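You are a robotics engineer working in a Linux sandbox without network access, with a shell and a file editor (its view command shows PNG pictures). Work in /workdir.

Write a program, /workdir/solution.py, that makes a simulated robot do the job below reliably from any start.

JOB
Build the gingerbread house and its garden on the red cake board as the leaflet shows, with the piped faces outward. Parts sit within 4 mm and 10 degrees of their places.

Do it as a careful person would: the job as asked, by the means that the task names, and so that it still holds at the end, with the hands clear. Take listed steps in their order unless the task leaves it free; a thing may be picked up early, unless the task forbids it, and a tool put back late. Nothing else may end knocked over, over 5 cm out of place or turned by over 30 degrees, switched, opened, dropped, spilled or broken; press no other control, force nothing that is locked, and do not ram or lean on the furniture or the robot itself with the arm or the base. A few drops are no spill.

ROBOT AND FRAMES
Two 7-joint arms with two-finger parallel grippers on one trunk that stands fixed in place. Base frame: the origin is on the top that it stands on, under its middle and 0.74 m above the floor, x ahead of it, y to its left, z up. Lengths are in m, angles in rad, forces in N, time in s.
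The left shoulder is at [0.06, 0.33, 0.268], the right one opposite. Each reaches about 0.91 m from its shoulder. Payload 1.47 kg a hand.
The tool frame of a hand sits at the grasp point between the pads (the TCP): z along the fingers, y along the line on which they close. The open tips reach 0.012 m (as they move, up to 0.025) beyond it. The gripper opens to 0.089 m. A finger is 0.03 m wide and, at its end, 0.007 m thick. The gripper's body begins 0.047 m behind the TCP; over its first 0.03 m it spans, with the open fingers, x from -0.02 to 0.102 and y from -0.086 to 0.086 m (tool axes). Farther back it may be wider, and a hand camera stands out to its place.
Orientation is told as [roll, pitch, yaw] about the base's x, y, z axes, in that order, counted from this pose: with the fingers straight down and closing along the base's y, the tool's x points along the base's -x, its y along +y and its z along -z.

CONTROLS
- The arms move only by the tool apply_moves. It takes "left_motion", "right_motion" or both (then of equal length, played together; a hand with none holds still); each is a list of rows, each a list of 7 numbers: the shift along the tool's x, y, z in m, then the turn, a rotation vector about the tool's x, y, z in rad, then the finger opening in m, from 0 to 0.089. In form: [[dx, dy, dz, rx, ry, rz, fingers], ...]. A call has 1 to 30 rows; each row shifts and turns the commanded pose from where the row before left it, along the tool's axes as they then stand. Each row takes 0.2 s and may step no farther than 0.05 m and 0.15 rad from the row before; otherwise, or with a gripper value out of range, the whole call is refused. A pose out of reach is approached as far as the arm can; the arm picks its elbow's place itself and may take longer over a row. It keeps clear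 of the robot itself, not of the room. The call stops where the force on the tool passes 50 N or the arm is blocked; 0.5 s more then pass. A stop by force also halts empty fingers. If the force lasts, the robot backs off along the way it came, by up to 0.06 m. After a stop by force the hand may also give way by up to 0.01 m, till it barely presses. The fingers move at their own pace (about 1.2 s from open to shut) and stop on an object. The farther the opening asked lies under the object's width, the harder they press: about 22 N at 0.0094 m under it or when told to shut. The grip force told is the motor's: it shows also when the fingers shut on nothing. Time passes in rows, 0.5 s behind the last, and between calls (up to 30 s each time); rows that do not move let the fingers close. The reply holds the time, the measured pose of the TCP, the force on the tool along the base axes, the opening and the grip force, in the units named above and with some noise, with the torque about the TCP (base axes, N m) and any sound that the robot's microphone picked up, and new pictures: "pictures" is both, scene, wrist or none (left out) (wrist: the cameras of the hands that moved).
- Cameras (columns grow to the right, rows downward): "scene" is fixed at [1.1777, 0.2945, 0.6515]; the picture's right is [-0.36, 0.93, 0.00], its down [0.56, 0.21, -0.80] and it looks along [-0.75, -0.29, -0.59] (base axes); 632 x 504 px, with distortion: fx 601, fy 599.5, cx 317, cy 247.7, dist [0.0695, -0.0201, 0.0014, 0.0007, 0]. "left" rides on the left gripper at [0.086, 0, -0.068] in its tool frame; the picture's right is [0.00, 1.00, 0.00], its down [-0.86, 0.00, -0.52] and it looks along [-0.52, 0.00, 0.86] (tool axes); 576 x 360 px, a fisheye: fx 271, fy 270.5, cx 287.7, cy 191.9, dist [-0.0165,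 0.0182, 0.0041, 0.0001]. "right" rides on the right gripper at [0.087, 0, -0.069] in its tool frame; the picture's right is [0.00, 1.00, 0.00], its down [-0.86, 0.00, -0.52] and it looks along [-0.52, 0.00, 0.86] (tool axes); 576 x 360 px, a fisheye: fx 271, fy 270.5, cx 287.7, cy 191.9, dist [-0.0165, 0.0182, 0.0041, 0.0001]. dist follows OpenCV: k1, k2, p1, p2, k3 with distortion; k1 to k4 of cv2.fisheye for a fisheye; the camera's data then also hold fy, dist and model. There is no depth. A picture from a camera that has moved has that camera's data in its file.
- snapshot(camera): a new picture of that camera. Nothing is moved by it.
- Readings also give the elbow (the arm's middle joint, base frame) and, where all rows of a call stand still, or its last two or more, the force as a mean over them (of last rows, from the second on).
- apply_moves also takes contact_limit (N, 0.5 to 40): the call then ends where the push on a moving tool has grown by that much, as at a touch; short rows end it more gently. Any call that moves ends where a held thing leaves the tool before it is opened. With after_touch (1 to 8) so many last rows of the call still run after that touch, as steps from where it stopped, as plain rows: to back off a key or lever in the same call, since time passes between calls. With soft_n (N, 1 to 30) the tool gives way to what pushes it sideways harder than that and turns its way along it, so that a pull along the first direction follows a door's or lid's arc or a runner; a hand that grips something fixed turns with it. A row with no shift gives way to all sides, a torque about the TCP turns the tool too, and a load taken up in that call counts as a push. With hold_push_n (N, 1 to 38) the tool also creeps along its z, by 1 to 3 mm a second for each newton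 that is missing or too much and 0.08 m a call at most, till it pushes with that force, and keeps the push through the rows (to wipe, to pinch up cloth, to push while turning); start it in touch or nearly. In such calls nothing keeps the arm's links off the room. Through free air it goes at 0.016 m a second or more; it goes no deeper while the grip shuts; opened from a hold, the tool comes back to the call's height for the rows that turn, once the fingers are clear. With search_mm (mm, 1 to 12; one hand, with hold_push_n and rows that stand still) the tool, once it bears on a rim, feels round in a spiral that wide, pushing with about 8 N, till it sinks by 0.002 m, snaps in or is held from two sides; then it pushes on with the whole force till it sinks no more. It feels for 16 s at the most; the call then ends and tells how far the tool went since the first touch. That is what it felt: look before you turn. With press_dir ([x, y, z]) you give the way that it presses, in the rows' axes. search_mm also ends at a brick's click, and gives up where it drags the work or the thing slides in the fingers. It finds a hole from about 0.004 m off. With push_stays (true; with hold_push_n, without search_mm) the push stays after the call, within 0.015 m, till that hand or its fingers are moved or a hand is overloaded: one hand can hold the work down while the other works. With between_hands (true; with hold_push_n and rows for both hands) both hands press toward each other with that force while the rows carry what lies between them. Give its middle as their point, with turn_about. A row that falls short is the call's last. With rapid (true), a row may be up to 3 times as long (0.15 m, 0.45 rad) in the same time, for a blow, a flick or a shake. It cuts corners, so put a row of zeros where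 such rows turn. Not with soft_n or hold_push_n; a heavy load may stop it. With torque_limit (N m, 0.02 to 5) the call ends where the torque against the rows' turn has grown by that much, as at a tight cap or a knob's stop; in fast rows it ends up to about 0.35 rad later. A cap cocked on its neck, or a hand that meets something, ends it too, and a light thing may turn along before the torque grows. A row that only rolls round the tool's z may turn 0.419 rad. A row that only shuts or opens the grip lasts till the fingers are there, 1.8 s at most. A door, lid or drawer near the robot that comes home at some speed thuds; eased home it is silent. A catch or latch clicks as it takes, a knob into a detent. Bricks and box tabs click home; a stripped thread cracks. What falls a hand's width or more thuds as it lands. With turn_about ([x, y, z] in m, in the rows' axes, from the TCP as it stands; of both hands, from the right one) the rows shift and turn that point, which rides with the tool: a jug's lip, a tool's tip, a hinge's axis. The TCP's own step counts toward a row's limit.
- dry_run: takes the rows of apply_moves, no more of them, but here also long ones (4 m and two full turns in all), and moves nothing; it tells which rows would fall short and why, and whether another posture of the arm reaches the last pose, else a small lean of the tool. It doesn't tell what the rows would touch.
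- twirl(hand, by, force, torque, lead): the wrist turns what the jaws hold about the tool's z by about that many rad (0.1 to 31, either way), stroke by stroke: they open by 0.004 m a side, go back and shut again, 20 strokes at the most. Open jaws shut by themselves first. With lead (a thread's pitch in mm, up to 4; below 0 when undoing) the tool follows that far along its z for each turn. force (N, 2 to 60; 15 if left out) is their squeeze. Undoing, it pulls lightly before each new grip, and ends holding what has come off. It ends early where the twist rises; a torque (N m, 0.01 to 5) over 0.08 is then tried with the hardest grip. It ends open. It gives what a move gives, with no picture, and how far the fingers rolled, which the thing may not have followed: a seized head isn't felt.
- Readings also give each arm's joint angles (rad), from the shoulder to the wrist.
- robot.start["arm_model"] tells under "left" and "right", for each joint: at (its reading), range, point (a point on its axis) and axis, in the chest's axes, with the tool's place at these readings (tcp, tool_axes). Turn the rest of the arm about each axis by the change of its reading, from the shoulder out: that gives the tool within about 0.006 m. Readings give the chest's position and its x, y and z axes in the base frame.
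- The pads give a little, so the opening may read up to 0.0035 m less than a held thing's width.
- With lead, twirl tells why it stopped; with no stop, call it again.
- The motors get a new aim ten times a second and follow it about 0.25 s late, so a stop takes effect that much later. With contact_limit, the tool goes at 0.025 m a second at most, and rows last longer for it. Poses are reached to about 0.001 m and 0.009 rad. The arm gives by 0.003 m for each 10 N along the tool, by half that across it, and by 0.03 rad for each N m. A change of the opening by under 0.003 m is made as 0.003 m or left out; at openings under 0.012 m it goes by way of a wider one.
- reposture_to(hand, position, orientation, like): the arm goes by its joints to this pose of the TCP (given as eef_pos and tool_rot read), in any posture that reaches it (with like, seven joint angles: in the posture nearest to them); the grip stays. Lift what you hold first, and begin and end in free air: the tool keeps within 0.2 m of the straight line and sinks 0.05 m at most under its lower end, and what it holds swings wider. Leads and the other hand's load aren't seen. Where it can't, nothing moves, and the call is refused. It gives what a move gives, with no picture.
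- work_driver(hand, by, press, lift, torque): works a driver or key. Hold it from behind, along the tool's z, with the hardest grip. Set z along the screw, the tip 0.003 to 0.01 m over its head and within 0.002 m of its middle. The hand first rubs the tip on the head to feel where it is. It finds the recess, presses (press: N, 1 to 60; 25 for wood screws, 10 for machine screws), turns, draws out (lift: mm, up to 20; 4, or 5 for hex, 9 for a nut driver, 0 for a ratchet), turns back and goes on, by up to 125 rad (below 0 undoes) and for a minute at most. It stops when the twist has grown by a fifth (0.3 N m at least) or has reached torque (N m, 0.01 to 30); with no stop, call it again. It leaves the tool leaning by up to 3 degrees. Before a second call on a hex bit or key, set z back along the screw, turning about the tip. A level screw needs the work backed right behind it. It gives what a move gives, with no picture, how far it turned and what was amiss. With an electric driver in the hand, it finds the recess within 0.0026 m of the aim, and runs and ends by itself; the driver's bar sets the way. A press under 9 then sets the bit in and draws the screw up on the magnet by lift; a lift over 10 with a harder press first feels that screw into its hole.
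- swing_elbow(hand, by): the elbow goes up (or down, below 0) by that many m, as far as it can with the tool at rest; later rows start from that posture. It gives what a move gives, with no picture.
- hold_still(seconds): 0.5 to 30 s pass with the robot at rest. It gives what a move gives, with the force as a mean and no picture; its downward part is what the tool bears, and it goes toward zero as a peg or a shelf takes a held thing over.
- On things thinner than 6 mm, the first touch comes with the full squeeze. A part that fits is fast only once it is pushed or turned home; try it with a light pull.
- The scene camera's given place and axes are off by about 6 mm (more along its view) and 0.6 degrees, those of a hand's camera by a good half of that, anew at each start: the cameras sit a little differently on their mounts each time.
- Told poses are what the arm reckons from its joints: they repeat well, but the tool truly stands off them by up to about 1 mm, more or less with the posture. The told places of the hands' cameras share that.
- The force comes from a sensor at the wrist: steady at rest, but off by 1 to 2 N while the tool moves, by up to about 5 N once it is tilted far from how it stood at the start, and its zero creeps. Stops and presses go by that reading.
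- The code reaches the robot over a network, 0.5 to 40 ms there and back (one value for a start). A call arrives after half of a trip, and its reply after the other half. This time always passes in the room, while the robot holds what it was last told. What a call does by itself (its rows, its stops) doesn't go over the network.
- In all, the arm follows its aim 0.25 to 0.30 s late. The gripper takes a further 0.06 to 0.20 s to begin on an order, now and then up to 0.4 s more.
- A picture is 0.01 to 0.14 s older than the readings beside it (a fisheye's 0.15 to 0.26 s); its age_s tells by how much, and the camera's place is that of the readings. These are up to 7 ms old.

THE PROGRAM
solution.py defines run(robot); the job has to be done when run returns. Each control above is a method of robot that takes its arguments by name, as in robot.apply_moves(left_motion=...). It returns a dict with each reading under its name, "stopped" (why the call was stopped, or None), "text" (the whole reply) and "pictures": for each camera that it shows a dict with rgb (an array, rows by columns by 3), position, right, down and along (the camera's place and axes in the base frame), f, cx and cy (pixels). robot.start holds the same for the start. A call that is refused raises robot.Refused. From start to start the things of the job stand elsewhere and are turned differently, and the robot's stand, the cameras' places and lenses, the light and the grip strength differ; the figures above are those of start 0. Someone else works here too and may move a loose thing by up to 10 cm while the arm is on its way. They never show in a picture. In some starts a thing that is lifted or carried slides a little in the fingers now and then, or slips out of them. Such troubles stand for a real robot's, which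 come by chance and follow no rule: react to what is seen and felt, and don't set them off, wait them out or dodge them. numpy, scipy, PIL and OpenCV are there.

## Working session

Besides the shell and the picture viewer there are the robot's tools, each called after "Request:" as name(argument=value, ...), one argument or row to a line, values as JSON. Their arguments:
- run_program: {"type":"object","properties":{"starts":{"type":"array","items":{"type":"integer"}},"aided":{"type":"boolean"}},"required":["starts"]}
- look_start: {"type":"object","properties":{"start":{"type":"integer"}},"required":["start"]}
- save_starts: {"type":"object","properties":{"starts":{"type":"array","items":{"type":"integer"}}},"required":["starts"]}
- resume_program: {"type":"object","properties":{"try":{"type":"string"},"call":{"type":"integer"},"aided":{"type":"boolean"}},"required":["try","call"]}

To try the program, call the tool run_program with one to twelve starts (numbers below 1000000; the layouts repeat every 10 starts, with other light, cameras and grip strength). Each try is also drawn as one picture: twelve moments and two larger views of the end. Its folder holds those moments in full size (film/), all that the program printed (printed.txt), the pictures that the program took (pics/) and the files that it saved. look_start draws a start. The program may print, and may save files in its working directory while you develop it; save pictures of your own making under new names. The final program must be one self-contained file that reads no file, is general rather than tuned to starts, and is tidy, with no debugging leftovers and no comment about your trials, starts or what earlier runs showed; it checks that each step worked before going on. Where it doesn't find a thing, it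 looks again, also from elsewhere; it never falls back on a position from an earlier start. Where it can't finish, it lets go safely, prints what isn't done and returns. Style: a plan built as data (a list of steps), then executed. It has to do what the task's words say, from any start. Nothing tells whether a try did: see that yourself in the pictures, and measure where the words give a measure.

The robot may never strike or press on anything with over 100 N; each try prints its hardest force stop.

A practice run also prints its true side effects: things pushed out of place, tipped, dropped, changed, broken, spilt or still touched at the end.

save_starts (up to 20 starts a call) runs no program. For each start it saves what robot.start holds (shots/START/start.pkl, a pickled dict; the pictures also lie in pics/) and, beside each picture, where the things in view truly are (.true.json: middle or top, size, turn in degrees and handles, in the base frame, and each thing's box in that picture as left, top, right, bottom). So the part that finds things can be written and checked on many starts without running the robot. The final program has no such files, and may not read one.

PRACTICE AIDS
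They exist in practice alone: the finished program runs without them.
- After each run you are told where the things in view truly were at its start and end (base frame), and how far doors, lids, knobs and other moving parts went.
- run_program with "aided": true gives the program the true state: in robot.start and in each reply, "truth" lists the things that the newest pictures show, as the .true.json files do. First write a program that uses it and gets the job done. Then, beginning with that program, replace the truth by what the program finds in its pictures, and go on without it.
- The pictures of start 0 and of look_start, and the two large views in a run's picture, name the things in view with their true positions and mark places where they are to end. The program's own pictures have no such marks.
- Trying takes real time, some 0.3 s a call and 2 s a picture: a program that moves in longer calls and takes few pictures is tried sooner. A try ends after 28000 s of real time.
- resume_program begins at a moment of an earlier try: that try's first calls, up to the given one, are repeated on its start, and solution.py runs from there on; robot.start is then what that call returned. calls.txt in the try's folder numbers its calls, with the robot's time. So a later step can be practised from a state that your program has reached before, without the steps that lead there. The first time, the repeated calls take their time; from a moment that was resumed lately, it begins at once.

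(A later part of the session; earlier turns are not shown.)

View /workdir/v/a.png

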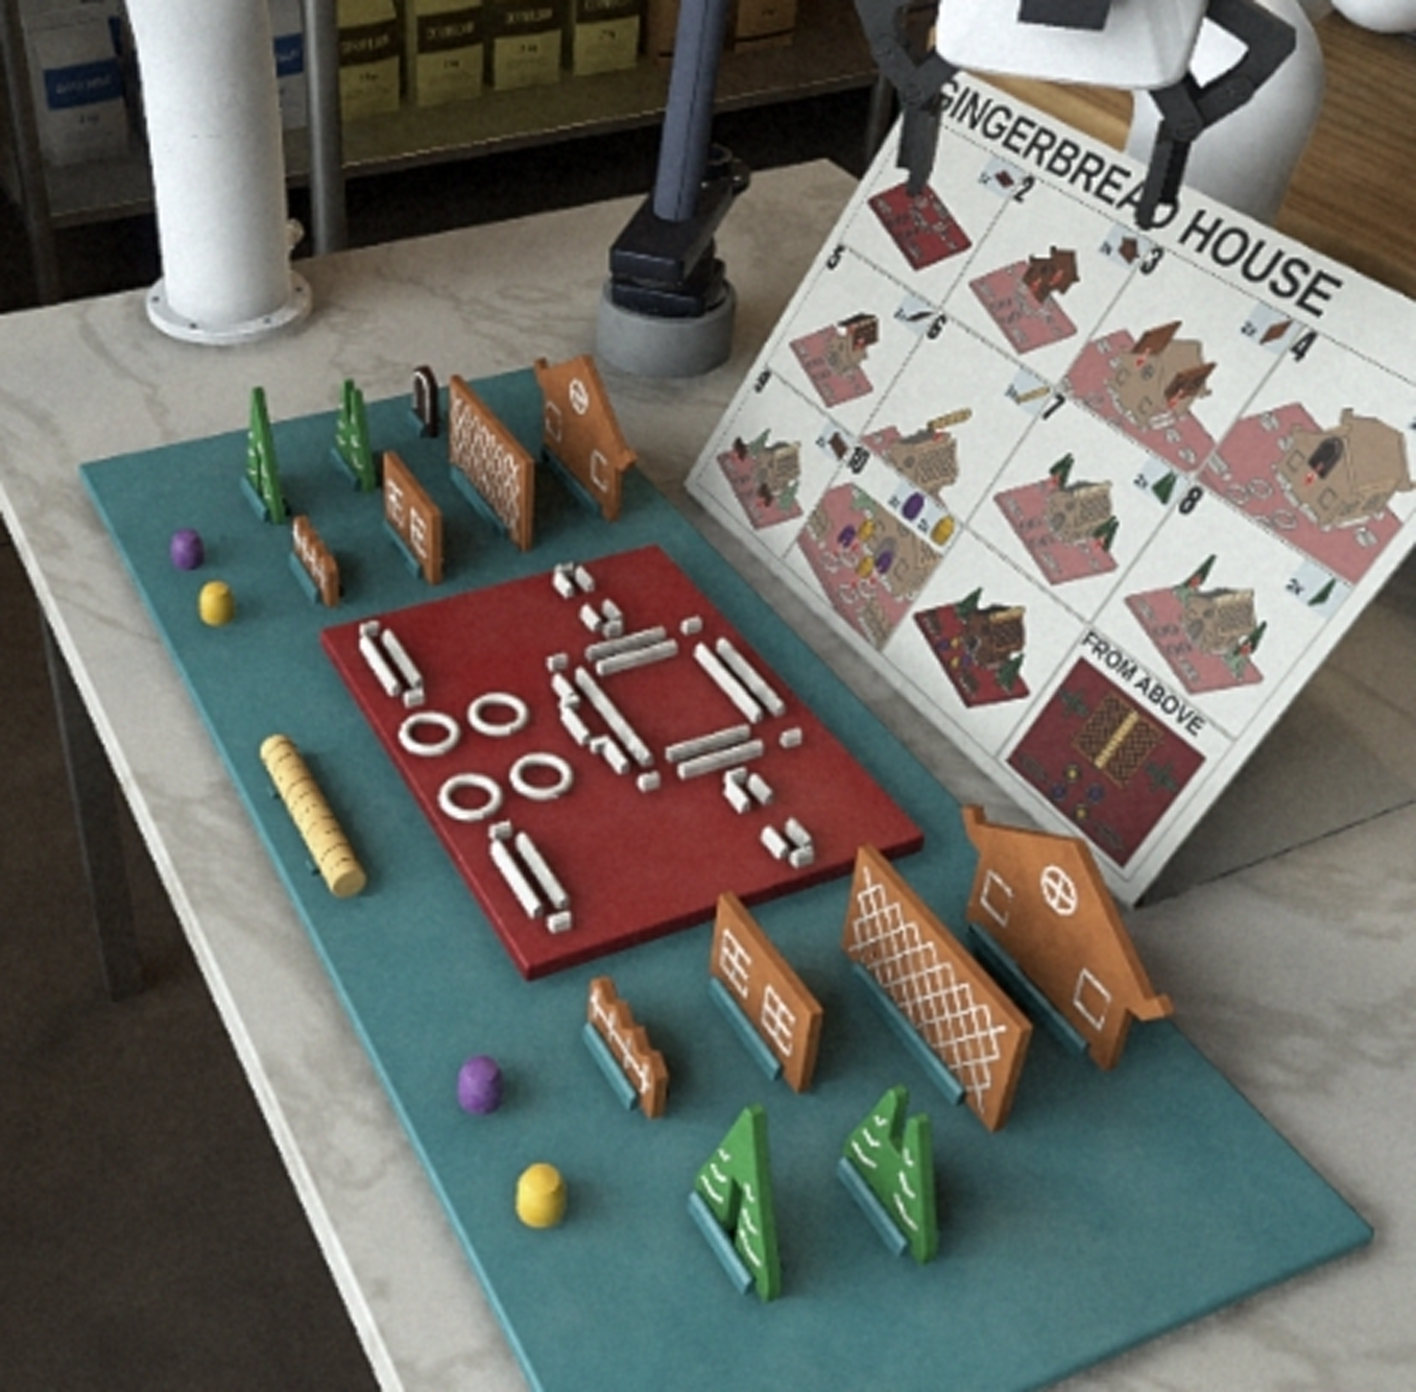

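View /workdir/v/b.png

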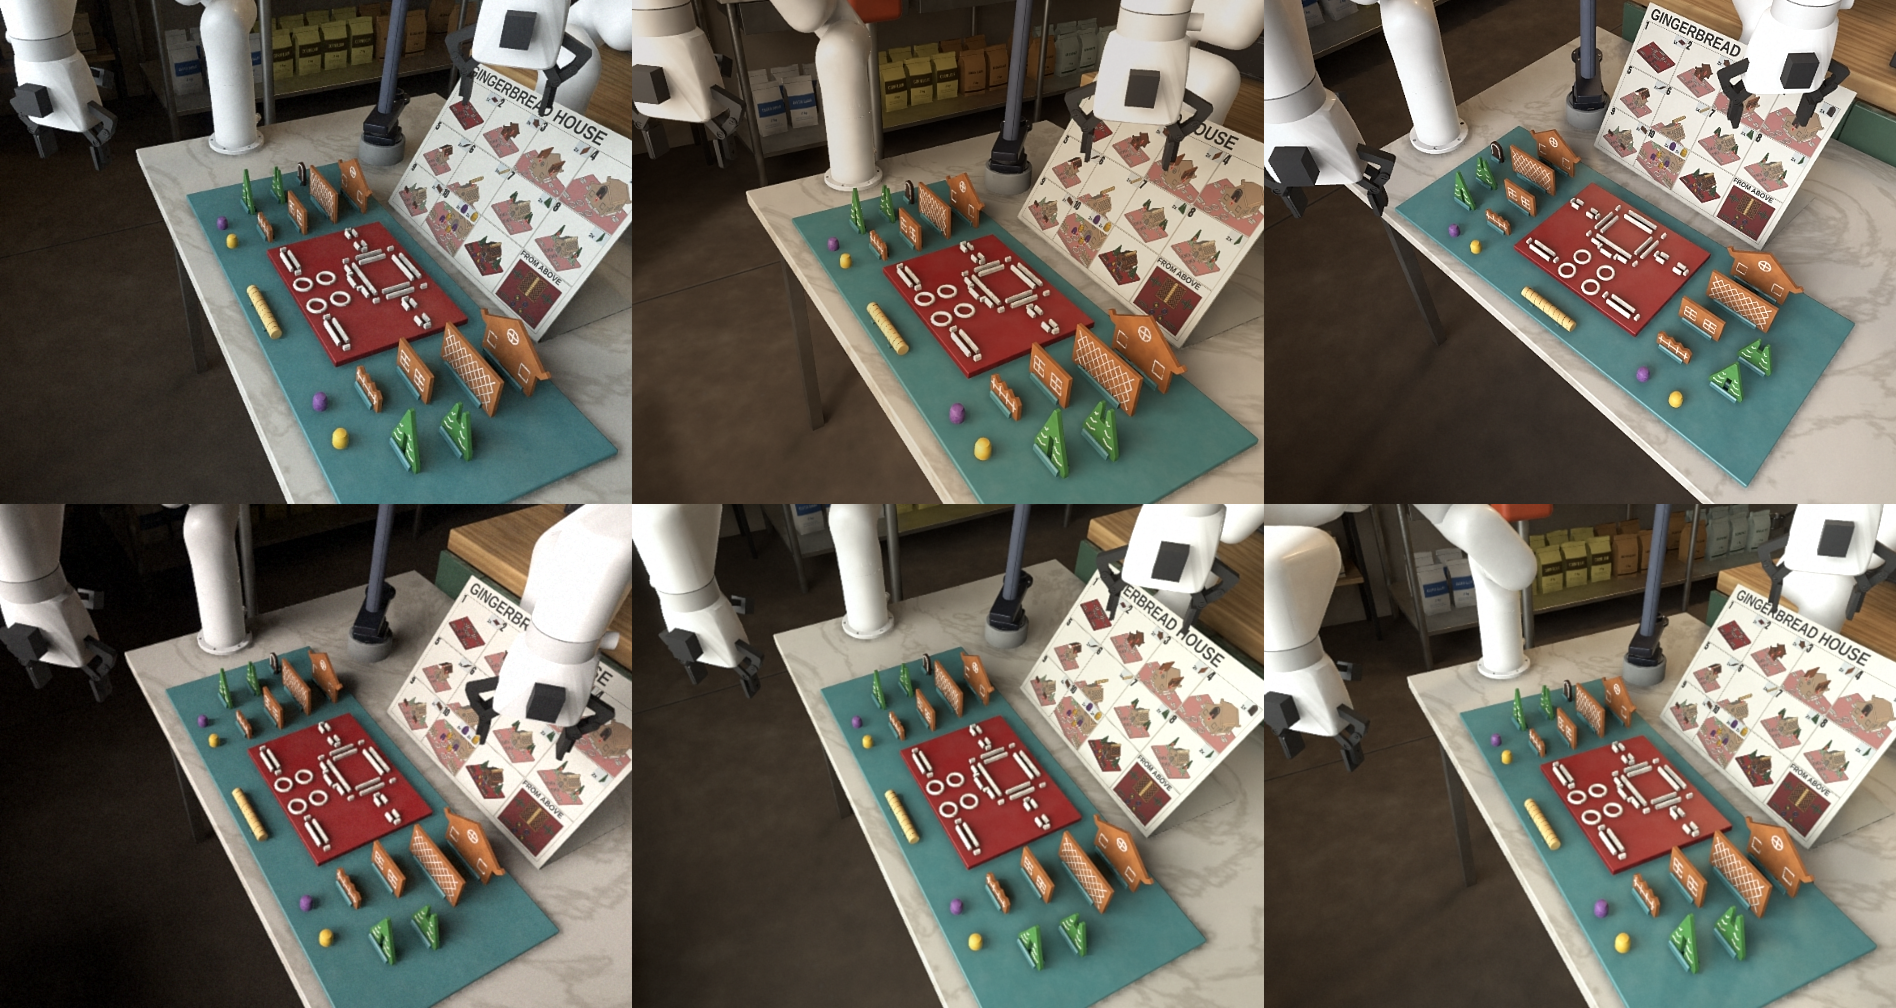

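View /workdir/v/c.png

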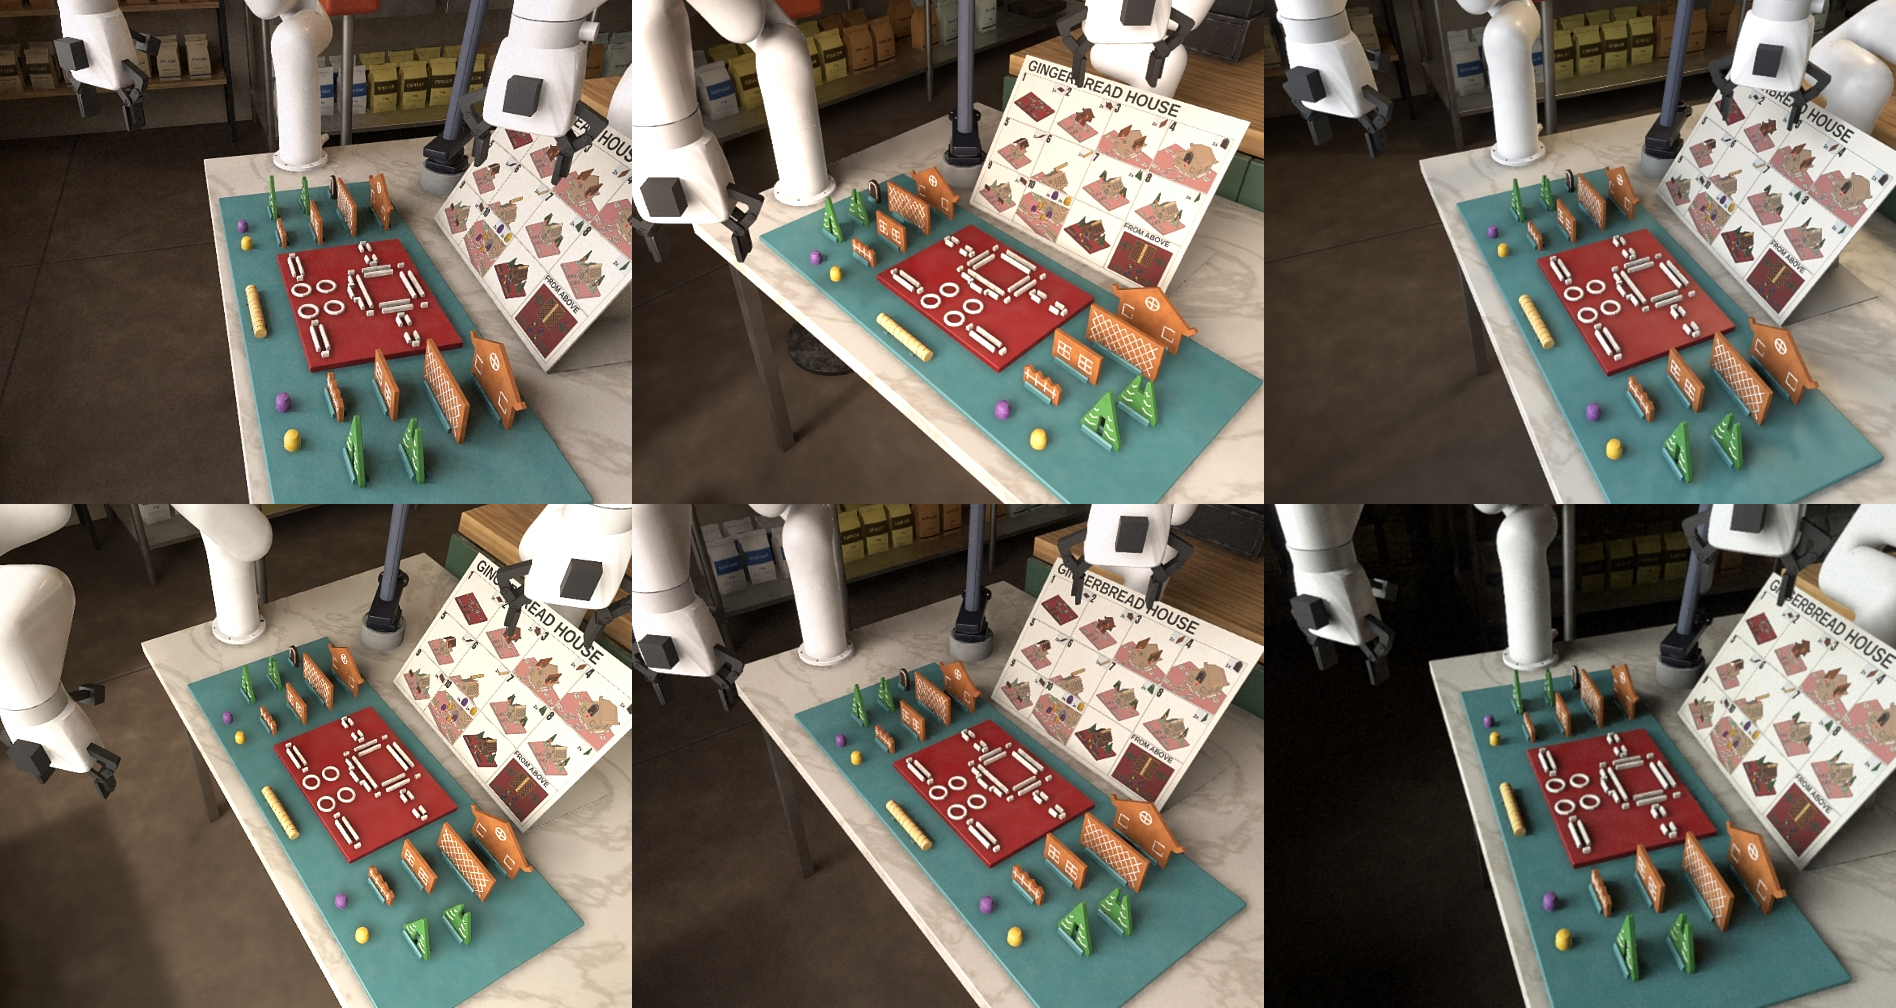

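```bash
cd /workdir; mkdir -p dev; cat > dev/base.py <<'EOF'
import numpy as np, cv2, pickle, json, time
from scipy.spatial.transform import Rotation as Rot
from scipy.optimize import least_squares
DOWN = np.diag([-1.0, 1.0, -1.0])
def T(R=None, p=(0,0,0)):
    M=np.eye(4)
    if R is not None: M[:3,:3]=R
    M[:3,3]=p
    return M
def rz(a): return Rot.from_euler('z',a,degrees=True).as_matrix()
def ry(a): return Rot.from_euler('y',a,degrees=True).as_matrix()
def rx(a): return Rot.from_euler('x',a,degrees=True).as_matrix()
def app(M,P): return np.asarray(P)@M[:3,:3].T+M[:3,3]
inv=np.linalg.inv
def tool_pose(r,h): return T(Rot.from_euler('xyz',r[h+'_tool_rot']).as_matrix()@DOWN, r[h+'_eef_pos'])
def cam_pose(p):
    R=np.array([p['right'],p['down'],p['along']]).T
    u,_,vt=np.linalg.svd(R)
    return T(u@vt,p['position'])
def project(p,P,C=None):
    C=cam_pose(p) if C is None else C
    Q=(np.asarray(P,float)-C[:3,3])@C[:3,:3]
    d=p['dist']
    if p['model']=='fisheye':
        r=np.hypot(Q[...,0],Q[...,1])+1e-12; th=np.arctan2(r,Q[...,2]); t2=th*th
        s=th*(1+t2*(d[0]+t2*(d[1]+t2*(d[2]+t2*d[3]))))/r
        x,y=Q[...,0]*s,Q[...,1]*s
    else:
        a,b=Q[...,0]/Q[...,2],Q[...,1]/Q[...,2]; r2=a*a+b*b
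        k=1+r2*(d[0]+r2*(d[1]+r2*d[4]))
        x=a*k+2*d[2]*a*b+d[3]*(r2+2*a*a); y=b*k+d[2]*(r2+2*b*b)+2*d[3]*a*b
    return np.stack([p['f']*x+p['cx'],p['fy']*y+p['cy']],-1)
def rays(p,px,C=None):
    C=cam_pose(p) if C is None else C
    px=np.asarray(px,float); d=p['dist']
    x=(px[...,0]-p['cx'])/p['f']; y=(px[...,1]-p['cy'])/p['fy']
    if p['model']=='fisheye':
        r=np.hypot(x,y)+1e-12; th=r.copy()
        for _ in range(10):
            t2=th*th; th=r/(1+t2*(d[0]+t2*(d[1]+t2*(d[2]+t2*d[3]))))
        v=np.stack([x/r*np.sin(th),y/r*np.sin(th),np.cos(th)],-1)
    else:
        a,b=x.copy(),y.copy()
        for _ in range(10):
            r2=a*a+b*b;k=1+r2*(d[0]+r2*(d[1]+r2*d[4]))
            a,b=(x-2*d[2]*a*b-d[3]*(r2+2*a*a))/k,(y-d[2]*(r2+2*b*b)-2*d[3]*a*b)/k
        v=np.stack([a,b,np.ones_like(a)],-1); v/=np.linalg.norm(v,axis=-1,keepdims=True)
    return v@C[:3,:3].T
def triang(os,ds):
    A=np.zeros((3,3));b=np.zeros(3)
    for o,d in zip(os,ds):
        M=np.eye(3)-np.outer(d,d);A+=M;b+=M@o
    return np.linalg.solve(A,b)
class Kin:
    def __init__(s,start,h):
        m=start['arm_model'][h]; c=np.array(start['chest position'])
        s.at=np.array(m['at']); s.rng=np.array(m['range']); s.pt=np.array(m['point'])+c
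        s.ax=np.array(m['axis']); s.ax/=np.linalg.norm(s.ax,axis=1,keepdims=True)
        s.T0=T(Rot.from_matrix(np.array(m['tool_axes']).T).as_matrix(),np.array(m['tcp'])+c)
    def fk(s,q,full=False):
        M=np.eye(4);P=[];A=[]
        for i in range(7):
            P.append(app(M,s.pt[i]));A.append(M[:3,:3]@s.ax[i])
            R=cv2.Rodrigues(s.ax[i]*(q[i]-s.at[i]))[0]
            M=M@T(R,s.pt[i]-R@s.pt[i])
        M=M@s.T0
        return (M,np.array(P),np.array(A)) if full else M
    def ik(s,G,q0,n=100,margin=0.05):
        q=np.array(q0,float)
        for _ in range(n):
            M,P,A=s.fk(q,True)
            e=np.r_[G[:3,3]-M[:3,3],0.3*Rot.from_matrix(G[:3,:3]@M[:3,:3].T).as_rotvec()]
            if np.linalg.norm(e)<1e-4: return q,True
            J=np.vstack([np.cross(A,M[:3,3]-P).T,0.3*A.T])
            dq=J.T@np.linalg.solve(J@J.T+1e-4*np.eye(6),e)
            dq*=min(1,0.3/np.abs(dq).max())
            q=np.clip(q+dq,s.rng[:,0]+margin,s.rng[:,1]-margin)
        return q,False
EOF
cat > dev/t1.py <<'EOF'
from base import *
def load(i):
    s=pickle.load(open(f'../shots/{i}/start.pkl','rb'))
    th=json.load(open(f'../shots/{i}/pics/000_scene.true.json'))['things']
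    b=[t for t in th if t['name']=='red cake board'][0]
    g=[np.array(t['centre']) for t in th if t['name']=='forked tree biscuit']
    d=g[1]-g[0]
    return s,T(rz(np.degrees(np.arctan2(d[1],d[0]))),[*b['centre'][:2],0])
obs={'TL':[(7,390,56),(2,381,2),(3,472,71)],'BL':[(0,388.7,202.3),(7,337,204),(2,330,152),(3,386,201)],'BR':[(0,538.3,341.7),(2,498,249),(3,543,362),(6,548,373)]}
for k,v in obs.items():
    os=[];ds=[]
    for i,x,y in v:
        s,B=load(i);p=s['pictures']['scene'];C=inv(B)@cam_pose(p)
        os.append(C[:3,3]);ds.append(rays(p,[x,y],C))
    print(k,triang(os,ds))
for i in range(20):
    s,B=load(i)
    print(i,np.round(app(inv(B),[[0.06,.33,.268],[0.06,-.33,.268],[0,0,0],s['left_eef_pos'],s['right_eef_pos'],s['pictures']['scene']['position']]),3).tolist(), s['pictures']['left']['f'],s['pictures']['right']['f'],s['pictures']['scene']['f'])
    for h in ['left','right']:
        X=inv(tool_pose(s,h))@cam_pose(s['pictures'][h]);print('    ',np.round(X[:3,3],4),np.round(Rot.from_matrix(X[:3,:3]).as_euler('xyz',degrees=True),2),s['pictures'][h]['rgb'].shape,s['pictures'][h]['cx'],s['pictures'][h]['cy'],s['pictures'][h]['dist'],s[h+'_joint angles'])
EOF
cd dev; python3 t1.py
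```

```text
TL [-0.33496562  0.49843789  0.1671559 ]
BL [-0.20284462  0.18888111  0.00121311]
BR [0.23523    0.17792625 0.03412898]
0 [[-0.119, 0.447, 0.268], [-0.581, -0.024, 0.268], [-0.393, 0.254, 0.0], [0.061, 0.163, 0.329], [-0.232, -0.367, 0.216], [0.654, -0.361, 0.652]] 271.0 271.0 601.0
     [ 0.0868  0.0002 -0.068 ] [-3.116e+01  8.000e-02  8.988e+01] (360, 576, 3) 287.7 191.9 [-0.0165  0.0182  0.0041  0.0001] [1.358, -0.778, -0.761, 2.176, -0.506, 1.583, -2.386]
     [ 0.087   0.0001 -0.0693] [-3.114e+01  8.000e-02  8.995e+01] (360, 576, 3) 287.7 191.9 [-0.0165  0.0182  0.0041  0.0001] [1.834, -0.74, -1.517, 1.932, -0.764, 1.34, -2.592]
1 [[-0.052, 0.463, 0.268], [-0.507, -0.014, 0.268], [-0.323, 0.266, 0.0], [0.121, 0.132, 0.281], [-0.152, -0.353, 0.281], [0.638, -0.425, 0.62]] 271.0 271.0 606.7
     [ 0.0868 -0.0006 -0.0689] [-3.114e+01 -7.000e-02  8.995e+01] (360, 576, 3) 287.7 191.9 [-0.0165  0.0182  0.0041  0.0001] [0.887, -0.403, -0.475, 2.239, -0.188, 1.272, -2.639]
     [ 0.0865  0.0001 -0.0696] [-3.111e+01 -8.000e-02  8.989e+01] (360, 576, 3) 287.7 191.9 [-0.0165  0.0182  0.0041  0.0001] [1.81, -0.621, -1.464, 1.806, -0.625, 1.44, -2.677]
2 [[-0.02, 0.465, 0.268], [-0.503, 0.016, 0.268], [-0.302, 0.284, 0.0], [0.144, 0.162, 0.294], [-0.17, -0.344, 0.295], [0.377, -0.51, 0.808]] 271.0 271.0 552.7
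     [ 0.0871 -0.0001 -0.069 ] [-3.113e+01 -2.000e-02  9.002e+01] (360, 576, 3) 287.7 191.9 [-0.0165  0.0182  0.0041  0.0001] [1.518, -0.88, -0.871, 2.239, -0.632, 1.564, -2.271]
     [ 0.0854 -0.0003 -0.0669] [-3.11e+01 -2.00e-02  9.00e+01] (360, 576, 3) 287.7 191.9 [-0.0165  0.0182  0.0041  0.0001] [1.817, -0.627, -1.445, 1.768, -0.625, 1.482, -2.677]
3 [[-0.05, 0.465, 0.268], [-0.51, -0.008, 0.268], [-0.323, 0.27, 0.0], [0.225, 0.145, 0.253], [-0.16, -0.35, 0.253], [0.562, -0.342, 0.775]] 271.0 271.0 564.3
     [ 0.0874 -0.0001 -0.0689] [-3.118e+01 -4.000e-02  9.003e+01] (360, 576, 3) 287.7 191.9 [-0.0165  0.0182  0.0041  0.0001] [1.604, -0.747, -1.194, 2.108, -0.695, 1.408, -2.48]
     [ 0.0868  0.     -0.0694] [-3.116e+01  1.000e-02  9.000e+01] (360, 576, 3) 287.7 191.9 [-0.0165  0.0182  0.0041  0.0001] [1.815, -0.667, -1.484, 1.866, -0.677, 1.391, -2.642]
4 [[-0.11, 0.458, 0.268], [-0.578, -0.009, 0.268], [-0.386, 0.267, 0.0], [0.071, 0.197, 0.357], [-0.232, -0.356, 0.216], [0.528, -0.338, 0.798]] 271.0 271.0 552.7
     [ 0.0878 -0.0004 -0.0686] [-3.112e+01  1.000e-02  9.004e+01] (360, 576, 3) 287.7 191.9 [-0.0165  0.0182  0.0041  0.0001] [0.923, -0.648, -0.506, 2.154, -0.297, 1.573, -2.635]
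     [ 0.0867 -0.     -0.0695] [-3.106e+01 -2.000e-02  8.995e+01] (360, 576, 3) 287.7 191.9 [-0.0165  0.0182  0.0041  0.0001] [1.824, -0.627, -1.569, 1.944, -0.661, 1.269, -2.66]
5 [[-0.103, 0.452, 0.268], [-0.554, -0.03, 0.268], [-0.372, 0.252, 0.0], [0.089, 0.214, 0.358], [-0.112, -0.443, 0.179], [0.624, -0.41, 0.675]] 271.0 271.0 571.3
     [ 0.0861 -0.0001 -0.0689] [-3.109e+01  2.000e-02  8.996e+01] (360, 576, 3) 287.7 191.9 [-0.0165  0.0182  0.0041  0.0001] [0.998, -0.731, -0.553, 2.175, -0.356, 1.616, -2.59]
     [ 0.0866  0.0002 -0.0694] [-3.112e+01 -3.000e-02  9.001e+01] (360, 576, 3) 287.7 191.9 [-0.0165  0.0182  0.0041  0.0001] [-0.672, 0.703, 0.941, 1.482, -0.583, 1.253, -2.803]
6 [[-0.074, 0.476, 0.268], [-0.544, 0.012, 0.268], [-0.352, 0.287, 0.0], [0.096, 0.171, 0.272], [-0.201, -0.336, 0.271], [0.722, -0.227, 0.61]] 271.0 271.0 608.9
     [ 0.0859  0.0003 -0.0687] [-3.121e+01 -1.000e-02  8.995e+01] (360, 576, 3) 287.7 191.9 [-0.0165  0.0182  0.0041  0.0001] [1.518, -0.86, -0.913, 2.286, -0.646, 1.491, -2.264]
     [ 0.0863  0.0001 -0.0693] [-3.112e+01  7.000e-02  8.992e+01] (360, 576, 3) 287.7 191.9 [-0.0165  0.0182  0.0041  0.0001] [1.812, -0.637, -1.47, 1.827, -0.642, 1.422, -2.665]
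7 [[-0.033, 0.45, 0.268], [-0.483, -0.032, 0.268], [-0.302, 0.25, 0.0], [0.079, 0.16, 0.352], [-0.125, -0.366, 0.216], [0.525, -0.556, 0.667]] 271.0 271.0 610.6
     [ 0.0868  0.0007 -0.0691] [-3.116e+01  8.000e-02  8.999e+01] (360, 576, 3) 287.7 191.9 [-0.0165  0.0182  0.0041  0.0001] [0.906, -0.6, -0.316, 2.194, -0.178, 1.525, -2.492]
     [ 0.0866 -0.0001 -0.0695] [-3.115e+01  3.000e-02  9.003e+01] (360, 576, 3) 287.7 191.9 [-0.0165  0.0182  0.0041  0.0001] [1.824, -0.625, -1.569, 1.944, -0.661, 1.271, -2.66]
8 [[-0.07, 0.454, 0.268], [-0.547, -0.001, 0.268], [-0.35, 0.27, 0.0], [-0.032, 0.227, 0.274], [-0.209, -0.355, 0.273], [0.626, -0.364, 0.678]] 271.0 271.0 588.6
     [ 0.0866  0.0008 -0.0691] [-31.15  -0.15  90.1 ] (360, 576, 3) 287.7 191.9 [-0.0165  0.0182  0.0041  0.0001] [1.019, -0.941, -0.284, 2.601, -0.23, 1.464, -2.269]
     [ 0.0865  0.0002 -0.0692] [-31.18  -0.13  90.11] (360, 576, 3) 287.7 191.9 [-0.0165  0.0182  0.0041  0.0001] [1.805, -0.599, -1.484, 1.826, -0.604, 1.407, -2.691]
9 [[-0.061, 0.46, 0.268], [-0.524, -0.011, 0.268], [-0.335, 0.267, 0.0], [0.121, 0.189, 0.358], [-0.092, -0.435, 0.179], [0.499, -0.375, 0.82]] 271.0 271.0 552.5
     [ 0.0866  0.0005 -0.0688] [-3.120e+01  5.000e-02  8.999e+01] (360, 576, 3) 287.7 191.9 [-0.0165  0.0182  0.0041  0.0001] [0.93, -0.611, -0.506, 2.135, -0.283, 1.557, -2.634]
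     [ 0.0867  0.0004 -0.0694] [-3.111e+01 -2.000e-02  8.997e+01] (360, 576, 3) 287.7 191.9 [-0.0165  0.0182  0.0041  0.0001] [-0.672, 0.703, 0.939, 1.482, -0.581, 1.251, -2.801]
10 [[-0.119, 0.447, 0.268], [-0.581, -0.024, 0.268], [-0.393, 0.254, 0.0], [0.059, 0.155, 0.343], [-0.232, -0.367, 0.215], [0.55, -0.474, 0.708]] 271.0 271.0 585.9
     [ 0.0859 -0.0001 -0.0688] [-31.13   0.09  90.  ] (360, 576, 3) 287.7 191.9 [-0.0165  0.0182  0.0041  0.0001] [0.73, -0.499, -0.363, 2.145, -0.173, 1.47, -2.717]
     [ 0.0864 -0.0001 -0.0694] [-3.118e+01  6.000e-02  8.992e+01] (360, 576, 3) 287.7 191.9 [-0.0165  0.0182  0.0041  0.0001] [1.824, -0.623, -1.573, 1.946, -0.656, 1.267, -2.66]
11 [[-0.052, 0.463, 0.268], [-0.507, -0.014, 0.268], [-0.323, 0.266, 0.0], [0.05, 0.144, 0.352], [-0.152, -0.352, 0.216], [0.687, -0.267, 0.643]] 271.0 271.0 597.7
     [ 0.087  -0.0003 -0.069 ] [-3.114e+01  2.000e-02  8.993e+01] (360, 576, 3) 287.7 191.9 [-0.0165  0.0182  0.0041  0.0001] [0.764, -0.492, -0.194, 2.14, -0.093, 1.485, -2.541]
     [ 0.0868 -0.0001 -0.0693] [-3.111e+01  5.000e-02  8.997e+01] (360, 576, 3) 287.7 191.9 [-0.0165  0.0182  0.0041  0.0001] [1.824, -0.625, -1.569, 1.946, -0.66, 1.271, -2.66]
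12 [[-0.02, 0.465, 0.268], [-0.503, 0.016, 0.268], [-0.302, 0.284, 0.0], [0.132, 0.123, 0.266], [-0.17, -0.343, 0.266], [0.401, -0.569, 0.745]] 271.0 271.0 601.0
     [ 0.0861  0.     -0.0687] [-31.11   0.09  89.97] (360, 576, 3) 287.7 191.9 [-0.0165  0.0182  0.0041  0.0001] [1.477, -0.646, -0.918, 2.251, -0.511, 1.351, -2.351]
     [ 0.0862  0.     -0.0695] [-31.04   0.12  89.96] (360, 576, 3) 287.7 191.9 [-0.0165  0.0182  0.0041  0.0001] [1.812, -0.644, -1.475, 1.841, -0.649, 1.41, -2.66]
13 [[-0.05, 0.465, 0.268], [-0.51, -0.008, 0.268], [-0.323, 0.27, 0.0], [0.052, 0.159, 0.351], [-0.16, -0.35, 0.216], [0.481, -0.376, 0.83]] 271.0 271.0 516.4
     [ 0.086  -0.0001 -0.0686] [-3.110e+01 -5.000e-02  9.004e+01] (360, 576, 3) 287.7 191.9 [-0.0165  0.0182  0.0041  0.0001] [0.787, -0.545, -0.227, 2.175, -0.117, 1.499, -2.541]
     [ 0.0864 -0.0002 -0.0691] [-3.112e+01 -3.000e-02  9.003e+01] (360, 576, 3) 287.7 191.9 [-0.0165  0.0182  0.0041  0.0001] [1.824, -0.627, -1.569, 1.944, -0.66, 1.271, -2.66]
14 [[-0.11, 0.458, 0.268], [-0.578, -0.009, 0.268], [-0.386, 0.267, 0.0], [0.07, 0.191, 0.358], [-0.15, -0.436, 0.179], [0.475, -0.429, 0.815]] 271.0 271.0 548.2
     [ 0.0871 -0.0004 -0.0687] [-3.116e+01 -3.000e-02  9.008e+01] (360, 576, 3) 287.7 191.9 [-0.0165  0.0182  0.0041  0.0001] [0.721, -0.574, -0.375, 2.149, -0.201, 1.536, -2.733]
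     [ 0.0866 -0.0002 -0.0689] [-3.119e+01  3.000e-02  9.005e+01] (360, 576, 3) 287.7 191.9 [-0.0165  0.0182  0.0041  0.0001] [-0.632, 0.67, 0.871, 1.487, -0.527, 1.232, -2.833]
15 [[-0.103, 0.452, 0.268], [-0.554, -0.03, 0.268], [-0.372, 0.252, 0.0], [0.083, 0.167, 0.278], [-0.196, -0.364, 0.279], [0.441, -0.356, 0.864]] 271.0 271.0 490.7
     [ 0.0862 -0.0005 -0.0688] [-3.102e+01 -4.000e-02  9.001e+01] (360, 576, 3) 287.7 191.9 [-0.0165  0.0182  0.0041  0.0001] [1.496, -0.897, -0.885, 2.29, -0.651, 1.532, -2.267]
     [ 0.0869  0.0001 -0.0694] [-3.101e+01  6.000e-02  9.008e+01] (360, 576, 3) 287.7 191.9 [-0.0165  0.0182  0.0041  0.0001] [1.812, -0.632, -1.461, 1.81, -0.635, 1.44, -2.669]
16 [[-0.074, 0.476, 0.268], [-0.544, 0.012, 0.268], [-0.352, 0.287, 0.0], [0.099, 0.182, 0.325], [-0.12, -0.419, 0.216], [0.573, -0.539, 0.618]] 271.0 271.0 560.8
     [ 0.0863  0.0004 -0.0688] [-3.120e+01 -2.000e-02  9.001e+01] (360, 576, 3) 287.7 191.9 [-0.0165  0.0182  0.0041  0.0001] [0.744, -0.515, -0.384, 2.203, -0.187, 1.424, -2.709]
     [ 0.0867  0.0002 -0.0694] [-3.120e+01 -4.000e-02  8.995e+01] (360, 576, 3) 287.7 191.9 [-0.0165  0.0182  0.0041  0.0001] [-0.667, 0.675, 0.962, 1.412, -0.555, 1.339, -2.824]
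17 [[-0.033, 0.45, 0.268], [-0.483, -0.032, 0.268], [-0.302, 0.25, 0.0], [0.147, 0.135, 0.314], [-0.125, -0.367, 0.216], [0.534, -0.48, 0.722]] 271.0 271.0 605.6
     [ 0.0866 -0.0004 -0.0682] [-3.112e+01 -2.000e-02  9.006e+01] (360, 576, 3) 287.7 191.9 [-0.0165  0.0182  0.0041  0.0001] [0.754, -0.429, -0.367, 2.182, -0.154, 1.365, -2.693]
     [ 0.0866  0.0003 -0.0696] [-3.110e+01 -5.000e-02  9.002e+01] (360, 576, 3) 287.7 191.9 [-0.0165  0.0182  0.0041  0.0001] [1.84, -0.791, -1.496, 1.927, -0.808, 1.374, -2.562]
18 [[-0.07, 0.454, 0.268], [-0.547, -0.001, 0.268], [-0.35, 0.27, 0.0], [0.158, 0.121, 0.292], [-0.21, -0.356, 0.292], [0.48, -0.609, 0.633]] 271.0 271.0 559.8
     [ 0.0877 -0.0007 -0.0683] [-3.114e+01 -2.000e-02  8.999e+01] (360, 576, 3) 287.7 191.9 [-0.0165  0.0182  0.0041  0.0001] [1.138, -0.403, -0.829, 2.11, -0.3, 1.321, -2.716]
     [ 0.0867 -0.0003 -0.069 ] [-3.113e+01 -1.000e-02  8.998e+01] (360, 576, 3) 287.7 191.9 [-0.0165  0.0182  0.0041  0.0001] [1.805, -0.576, -1.473, 1.782, -0.579, 1.447, -2.71]
19 [[-0.061, 0.46, 0.268], [-0.524, -0.011, 0.268], [-0.335, 0.267, 0.0], [0.312, 0.12, 0.276], [-0.257, -0.273, 0.275], [0.466, -0.41, 0.808]] 271.0 271.0 534.1
     [ 0.087   0.0006 -0.0691] [-31.17  -0.    90.04] (360, 576, 3) 287.7 191.9 [-0.0165  0.0182  0.0041  0.0001] [1.855, -0.618, -1.55, 1.758, -0.625, 1.431, -2.73]
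     [ 0.0868 -0.0001 -0.0691] [-3.118e+01 -2.000e-02  8.996e+01] (360, 576, 3) 287.7 191.9 [-0.0165  0.0182  0.0041  0.0001] [1.367, -0.843, -0.997, 2.201, -0.681, 1.51, -2.525]
```

```bash
cd /workdir/dev; cat >> t1.py <<'EOF'
print()
for i,BL,TL in [(7,(337,204),(390,56)),(2,(330,152),(381,2)),(3,(386,201),(472,71))]:
    s,B=load(i);p=s['pictures']['scene'];C=inv(B)@cam_pose(p)
    d=rays(p,BL,C);a=C[:3,3]-d*C[2,3]/d[2]
    d=rays(p,TL,C);b=C[:3,3]+d*(a[0]-C[0,3])/d[0]
    print(i,a,b)
    if i==7:
        d=rays(p,(618,121),C);print(C[:3,3]+d*(b[1]-C[1,3])/d[1])
for i,x,y in obs['BR']:
    s,B=load(i);p=s['pictures']['scene'];C=inv(B)@cam_pose(p)
    d=rays(p,(x,y),C);print(i,C[:3,3]-d*C[2,3]/d[2])
EOF
python3 t1.py | tail -8
cat > mot0.py <<'EOF'
class Bot:
    def __init__(s,robot):
        s.r=robot; s.last=robot.start; s.w={h:min(.089,robot.start[h+'_width']) for h in('left','right')}
        s.log=[]
    def pose(s,h): return tool_pose(s.last,h)
    def rows(s,A,G,w,step=0.04,ang=0.14):
        rv=Rot.from_matrix(A[:3,:3].T@G[:3,:3]).as_rotvec(); d=G[:3,3]-A[:3,3]
        n=max(1,int(np.ceil(max(np.linalg.norm(d)/step,np.linalg.norm(rv)/ang))))
        out=[];R=A[:3,:3]
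        for i in range(n):
            out.append([*map(float,R.T@d/n),*map(float,rv/n),float(w)]); R=R@Rot.from_rotvec(rv/n).as_matrix()
        return out
    def go(s,h,*Gs,w=None,step=0.04,**kw):
        if w is not None: s.w[h]=w
        A=s.pose(h);rows=[]
        for G in Gs: rows+=s.rows(A,G,s.w[h],step);A=G
        for i in range(0,len(rows),30):
            s.last=s.r.apply_moves(**{h+'_motion':rows[i:i+30]},**kw)
            if s.last['stopped']: print('STOPPED',s.last['stopped']);break
        E=inv(G)@s.pose(h)
        print(h,'t',s.last['time_s'],'err',np.round(E[:3,3]*1000,1),np.round(Rot.from_matrix(E[:3,:3]).as_rotvec(degrees=True),2),'q',s.last[h+'_joint angles'],'F',s.last[h+'_contact_force'],'w',s.last[h+'_width'],s.last[h+'_grip_force'])
        return s.last
    def snap(s,cam,tag=''):
        r=s.r.snapshot(camera=cam); s.log.append((tag,cam,r)); return r
    def save(s): pickle.dump(s.log,open('log.pkl','wb'))
def truth_board(th):
    b=[t for t in th if t['name']=='red cake board'][0]
    g=sorted([tuple(t['centre']) for t in th if t['name']=='forked tree biscuit'])
    d=np.array(g[-1])-g[0]
    return T(rz(np.degrees(np.arctan2(d[1],d[0]))),[*b['centre'][:2],0])
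EOF
cat > e1.py <<'EOF'
def run(robot):
    print(robot.start['truth'])
    th=robot.start['truth']
    if isinstance(th,dict): th=th['things']
    B=truth_board(th); b=Bot(robot)
    def P(u,v,z,yaw,pitch=0): return B@T(rz(yaw)@ry(pitch)@DOWN,[u,v,z])
    def C(h,u,v,z,yaw,pitch=0):
        return P(u,v,z,yaw,pitch)@T(None,[-.0866,0,.069])
    h='left'
    A=b.pose(h);A[2,3]=0.36
    r=b.go(h,A,P(0.1,0,0.36,-45),P(0.1,0,0.36,90)); print(r['text']); print(r.keys())
    r=b.snap(h,'a'); print(r['text']); print(r.keys()); print(r.get('truth'))
    b.snap('scene')
    b.go(h,P(0.0,0.05,0.25,90,-20)); b.snap(h)
    b.go(h,P(-0.1,0.1,0.22,90,-10)); b.snap(h)
    b.go(h,P(0.1,0.1,0.22,90,-10)); b.snap(h)
    b.go(h,C(h,0,0,0.3,90,25)); b.snap(h)
    b.snap('scene')
    b.go(h,P(0.25,-0.05,0.16,90,0)); b.snap(h)
    b.save()
EOF
cat base.py mot0.py e1.py > ../solution.py
```

```text
7 [-0.19706437  0.17449501  0.        ] [-0.19706437  0.30345625  0.26679562]
[0.2263657  0.30345625 0.28197974]
2 [-0.22652242  0.20161033  0.        ] [-0.22652242  0.34042886  0.28112817]
3 [-0.15830765  0.19747083  0.        ] [-0.15830765  0.35632339  0.25106971]
0 [0.19570361 0.19930633 0.        ]
2 [ 1.88042085e-01  2.04886968e-01 -1.11022302e-16]
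3 [0.28446064 0.20688753 0.        ]
6 [0.19580257 0.20967017 0.        ]
```

Request:
run_program(
  starts=[0],
  aided=true,
)

```text
start 0: the program ran to its end; ended at 14 s after 14 calls; force stops 0; side effects: none; picture: runs/003_start0/film.png
truly, at the start (base frame, m): red cake board middle [0.458, 0.094, 0.02], turned 45.0 degrees; gingerbread gable middle [0.217, 0.004, 0.058], turned 45.0 degrees; gingerbread gable middle [0.552, 0.334, 0.058], turned 45.0 degrees; gingerbread roof panel middle [0.262, -0.042, 0.043], turned 45.0 degrees; gingerbread roof panel middle [0.597, 0.288, 0.043], turned 45.0 degrees; gingerbread side panel middle [0.329, -0.067, 0.036], turned 45.0 degrees; gingerbread side panel middle [0.621, 0.22, 0.036], turned 45.0 degrees; chocolate door middle [0.187, -0.116, 0.033], turned 45.0 degrees; forked tree biscuit middle [0.258, -0.137, 0.043], turned 45.0 degrees; pointed tree biscuit middle [0.311, -0.177, 0.052], turned 45.0 degrees; gingerbread fence middle [0.378, -0.11, 0.026], turned 45.0 degrees; forked tree biscuit middle [0.693, 0.29, 0.043], turned 45.0 degrees; pointed tree biscuit middle [0.731, 0.237, 0.052], turned 45.0 degrees; gingerbread fence middle [0.663, 0.17, 0.026], turned 45.0 degrees; wafer roll middle [0.573, -0.023, 0.019], turned -45.0 degrees; yellow fruit drop middle [0.431, -0.149, 0.021], turned 45.0 degrees
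truly, at the end (base frame, m): red cake board middle [0.458, 0.094, 0.02], turned 45.0 degrees; gingerbread gable middle [0.217, 0.004, 0.058], turned 45.0 degrees; gingerbread gable middle [0.552, 0.334, 0.058], turned 45.0 degrees; gingerbread roof panel middle [0.262, -0.042, 0.043], turned 45.0 degrees; gingerbread roof panel middle [0.597, 0.288, 0.043], turned 45.0 degrees; gingerbread side panel middle [0.329, -0.067, 0.036], turned 45.0 degrees; gingerbread side panel middle [0.621, 0.22, 0.036], turned 45.0 degrees; chocolate door middle [0.187, -0.116, 0.033], turned 45.0 degrees; forked tree biscuit middle [0.258, -0.137, 0.043], turned 45.0 degrees; pointed tree biscuit middle [0.311, -0.177, 0.052], turned 45.0 degrees; gingerbread fence middle [0.378, -0.11, 0.026], turned 45.0 degrees; forked tree biscuit middle [0.693, 0.29, 0.043], turned 45.0 degrees; pointed tree biscuit middle [0.731, 0.237, 0.052], turned 45.0 degrees; gingerbread fence middle [0.663, 0.17, 0.026], turned 45.0 degrees; wafer roll middle [0.573, -0.023, 0.019], turned -45.0 degrees; yellow fruit drop middle [0.431, -0.149, 0.021], turned 45.0 degrees
: [0.01, 0.076]}, {'name': 'gingerbread roof panel', 'centre': [0.597, 0.288, 0.043], 'size': [0.115, 0.007, 0.066], 'yaw': 45.0, 'tilt': 0, 'foot_top_z': [0.01, 0.076]}, {'name': 'gingerbread side panel', 'centre': [0.329, -0.067, 0.036], 'size': [0.076, 0.007, 0.052], 'yaw': 45.0, 'tilt': 0, 'foot_top_z': [0.01, 0.062]}, {'name': 'gingerbread side panel', 'centre': [0.621, 0.22, 0.036], 'size': [0.076, 0.007, 0.052], 'yaw': 45.0, 'tilt': 0, 'foot_top_z': [0.01, 0.062]}, {'name': 'chocolate door', 'centre': [0.187, -0.116, 0.033], 'size': [0.03, 0.007, 0.046], 'yaw': 45.0, 'tilt': 0, 'foot_top_z': [0.01, 0.056]}, {'name': 'forked tree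 biscuit', 'centre': [0.258, -0.137, 0.043], 'size': [0.056, 0.007, 0.066], 'yaw': 45.0, 'tilt': 0, 'foot_top_z': [0.01, 0.076]}, {'name': 'pointed tree biscuit', 'centre': [0.311, -0.177, 0.052], 'size': [0.056, 0.007, 0.084], 'yaw': 45.0, 'tilt': 0, 'foot_top_z': [0.01, 0.094]}, {'name': 'gingerbread fence', 'centre': [0.378, -0.11, 0.026], 'size': [0.06, 0.007, 0.031], 'yaw': 45.0, 'tilt': 0, 'foot_top_z': [0.01, 0.041]}, {'name': 'forked tree biscuit', 'centre': [0.693, 0.29, 0.043], 'size': [0.056, 0.007, 0.066], 'yaw': 45.0, 'tilt': 0, 'foot_top_z': [0.01, 0.076]}, {'name': 'pointed tree biscuit', 'centre': [0.731, 0.237, 0.052], 'size': [0.056, 0.007, 0.084], 'yaw': 45.0, 'tilt': 0, 'foot_top_z': [0.01, 0.094]}, {'name': 'gingerbread fence', 'centre': [0.663, 0.17, 0.026], 'size': [0.06, 0.007, 0.031], 'yaw': 45.0, 'tilt': 0, 'foot_top_z': [0.01, 0.041]}, {'name': 'wafer roll', 'centre': [0.573, -0.023, 0.019], 'size': [0.018, 0.018, 0.11], 'yaw': -45.0, 'tilt': 90, 'foot_top_z': [0.01, 0.028]}, {'name': 'yellow fruit drop', 'centre': [0.431, -0.149, 0.021], 'size': [0.02, 0.02, 0.022], 'yaw': 45.0, 'tilt': 0, 'foot_top_z': [0.01, 0.032]}]
left t 6.7 err [-0.1 -0.6  0.6] [ 0.19  0.   -0.11] q [2.674, -0.168, -2.051, 1.847, -0.202, 1.567, -0.113] F [0.1, -0.2, -0.5] w 0.0888 0.0
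left t 8.0 err [ 0.3  0.3 -1.2] [0.14 0.2  0.16] q [2.731, 0.536, -2.136, 2.286, 0.401, 1.358, -0.436] F [-0.1, -0.6, -0.1] w 0.0888 0.1
left t 9.8 err [-0.  -0.4  1.5] [-0.14 -0.31  0.16] q [2.384, 0.117, -2.142, 2.115, 0.007, 1.244, -0.567] F [-0.2, 0.1, -0.3] w 0.0888 0.0
left t 11.4 err [-0.4 -0.2 -0.7] [0.21 0.21 0.05] q [2.745, 0.576, -2.306, 2.606, 0.941, 0.716, -1.019] F [0.2, -0.1, 0.2] w 0.0888 0.1
left t 14.3 err [-0.5  0.4  0.3] [-0.17  0.17 -0.23] q [2.745, -0.7, -2.37, 1.447, -0.499, 1.196, -0.351] F [0.1, -0.1, -0.4] w 0.0888 0.0
```

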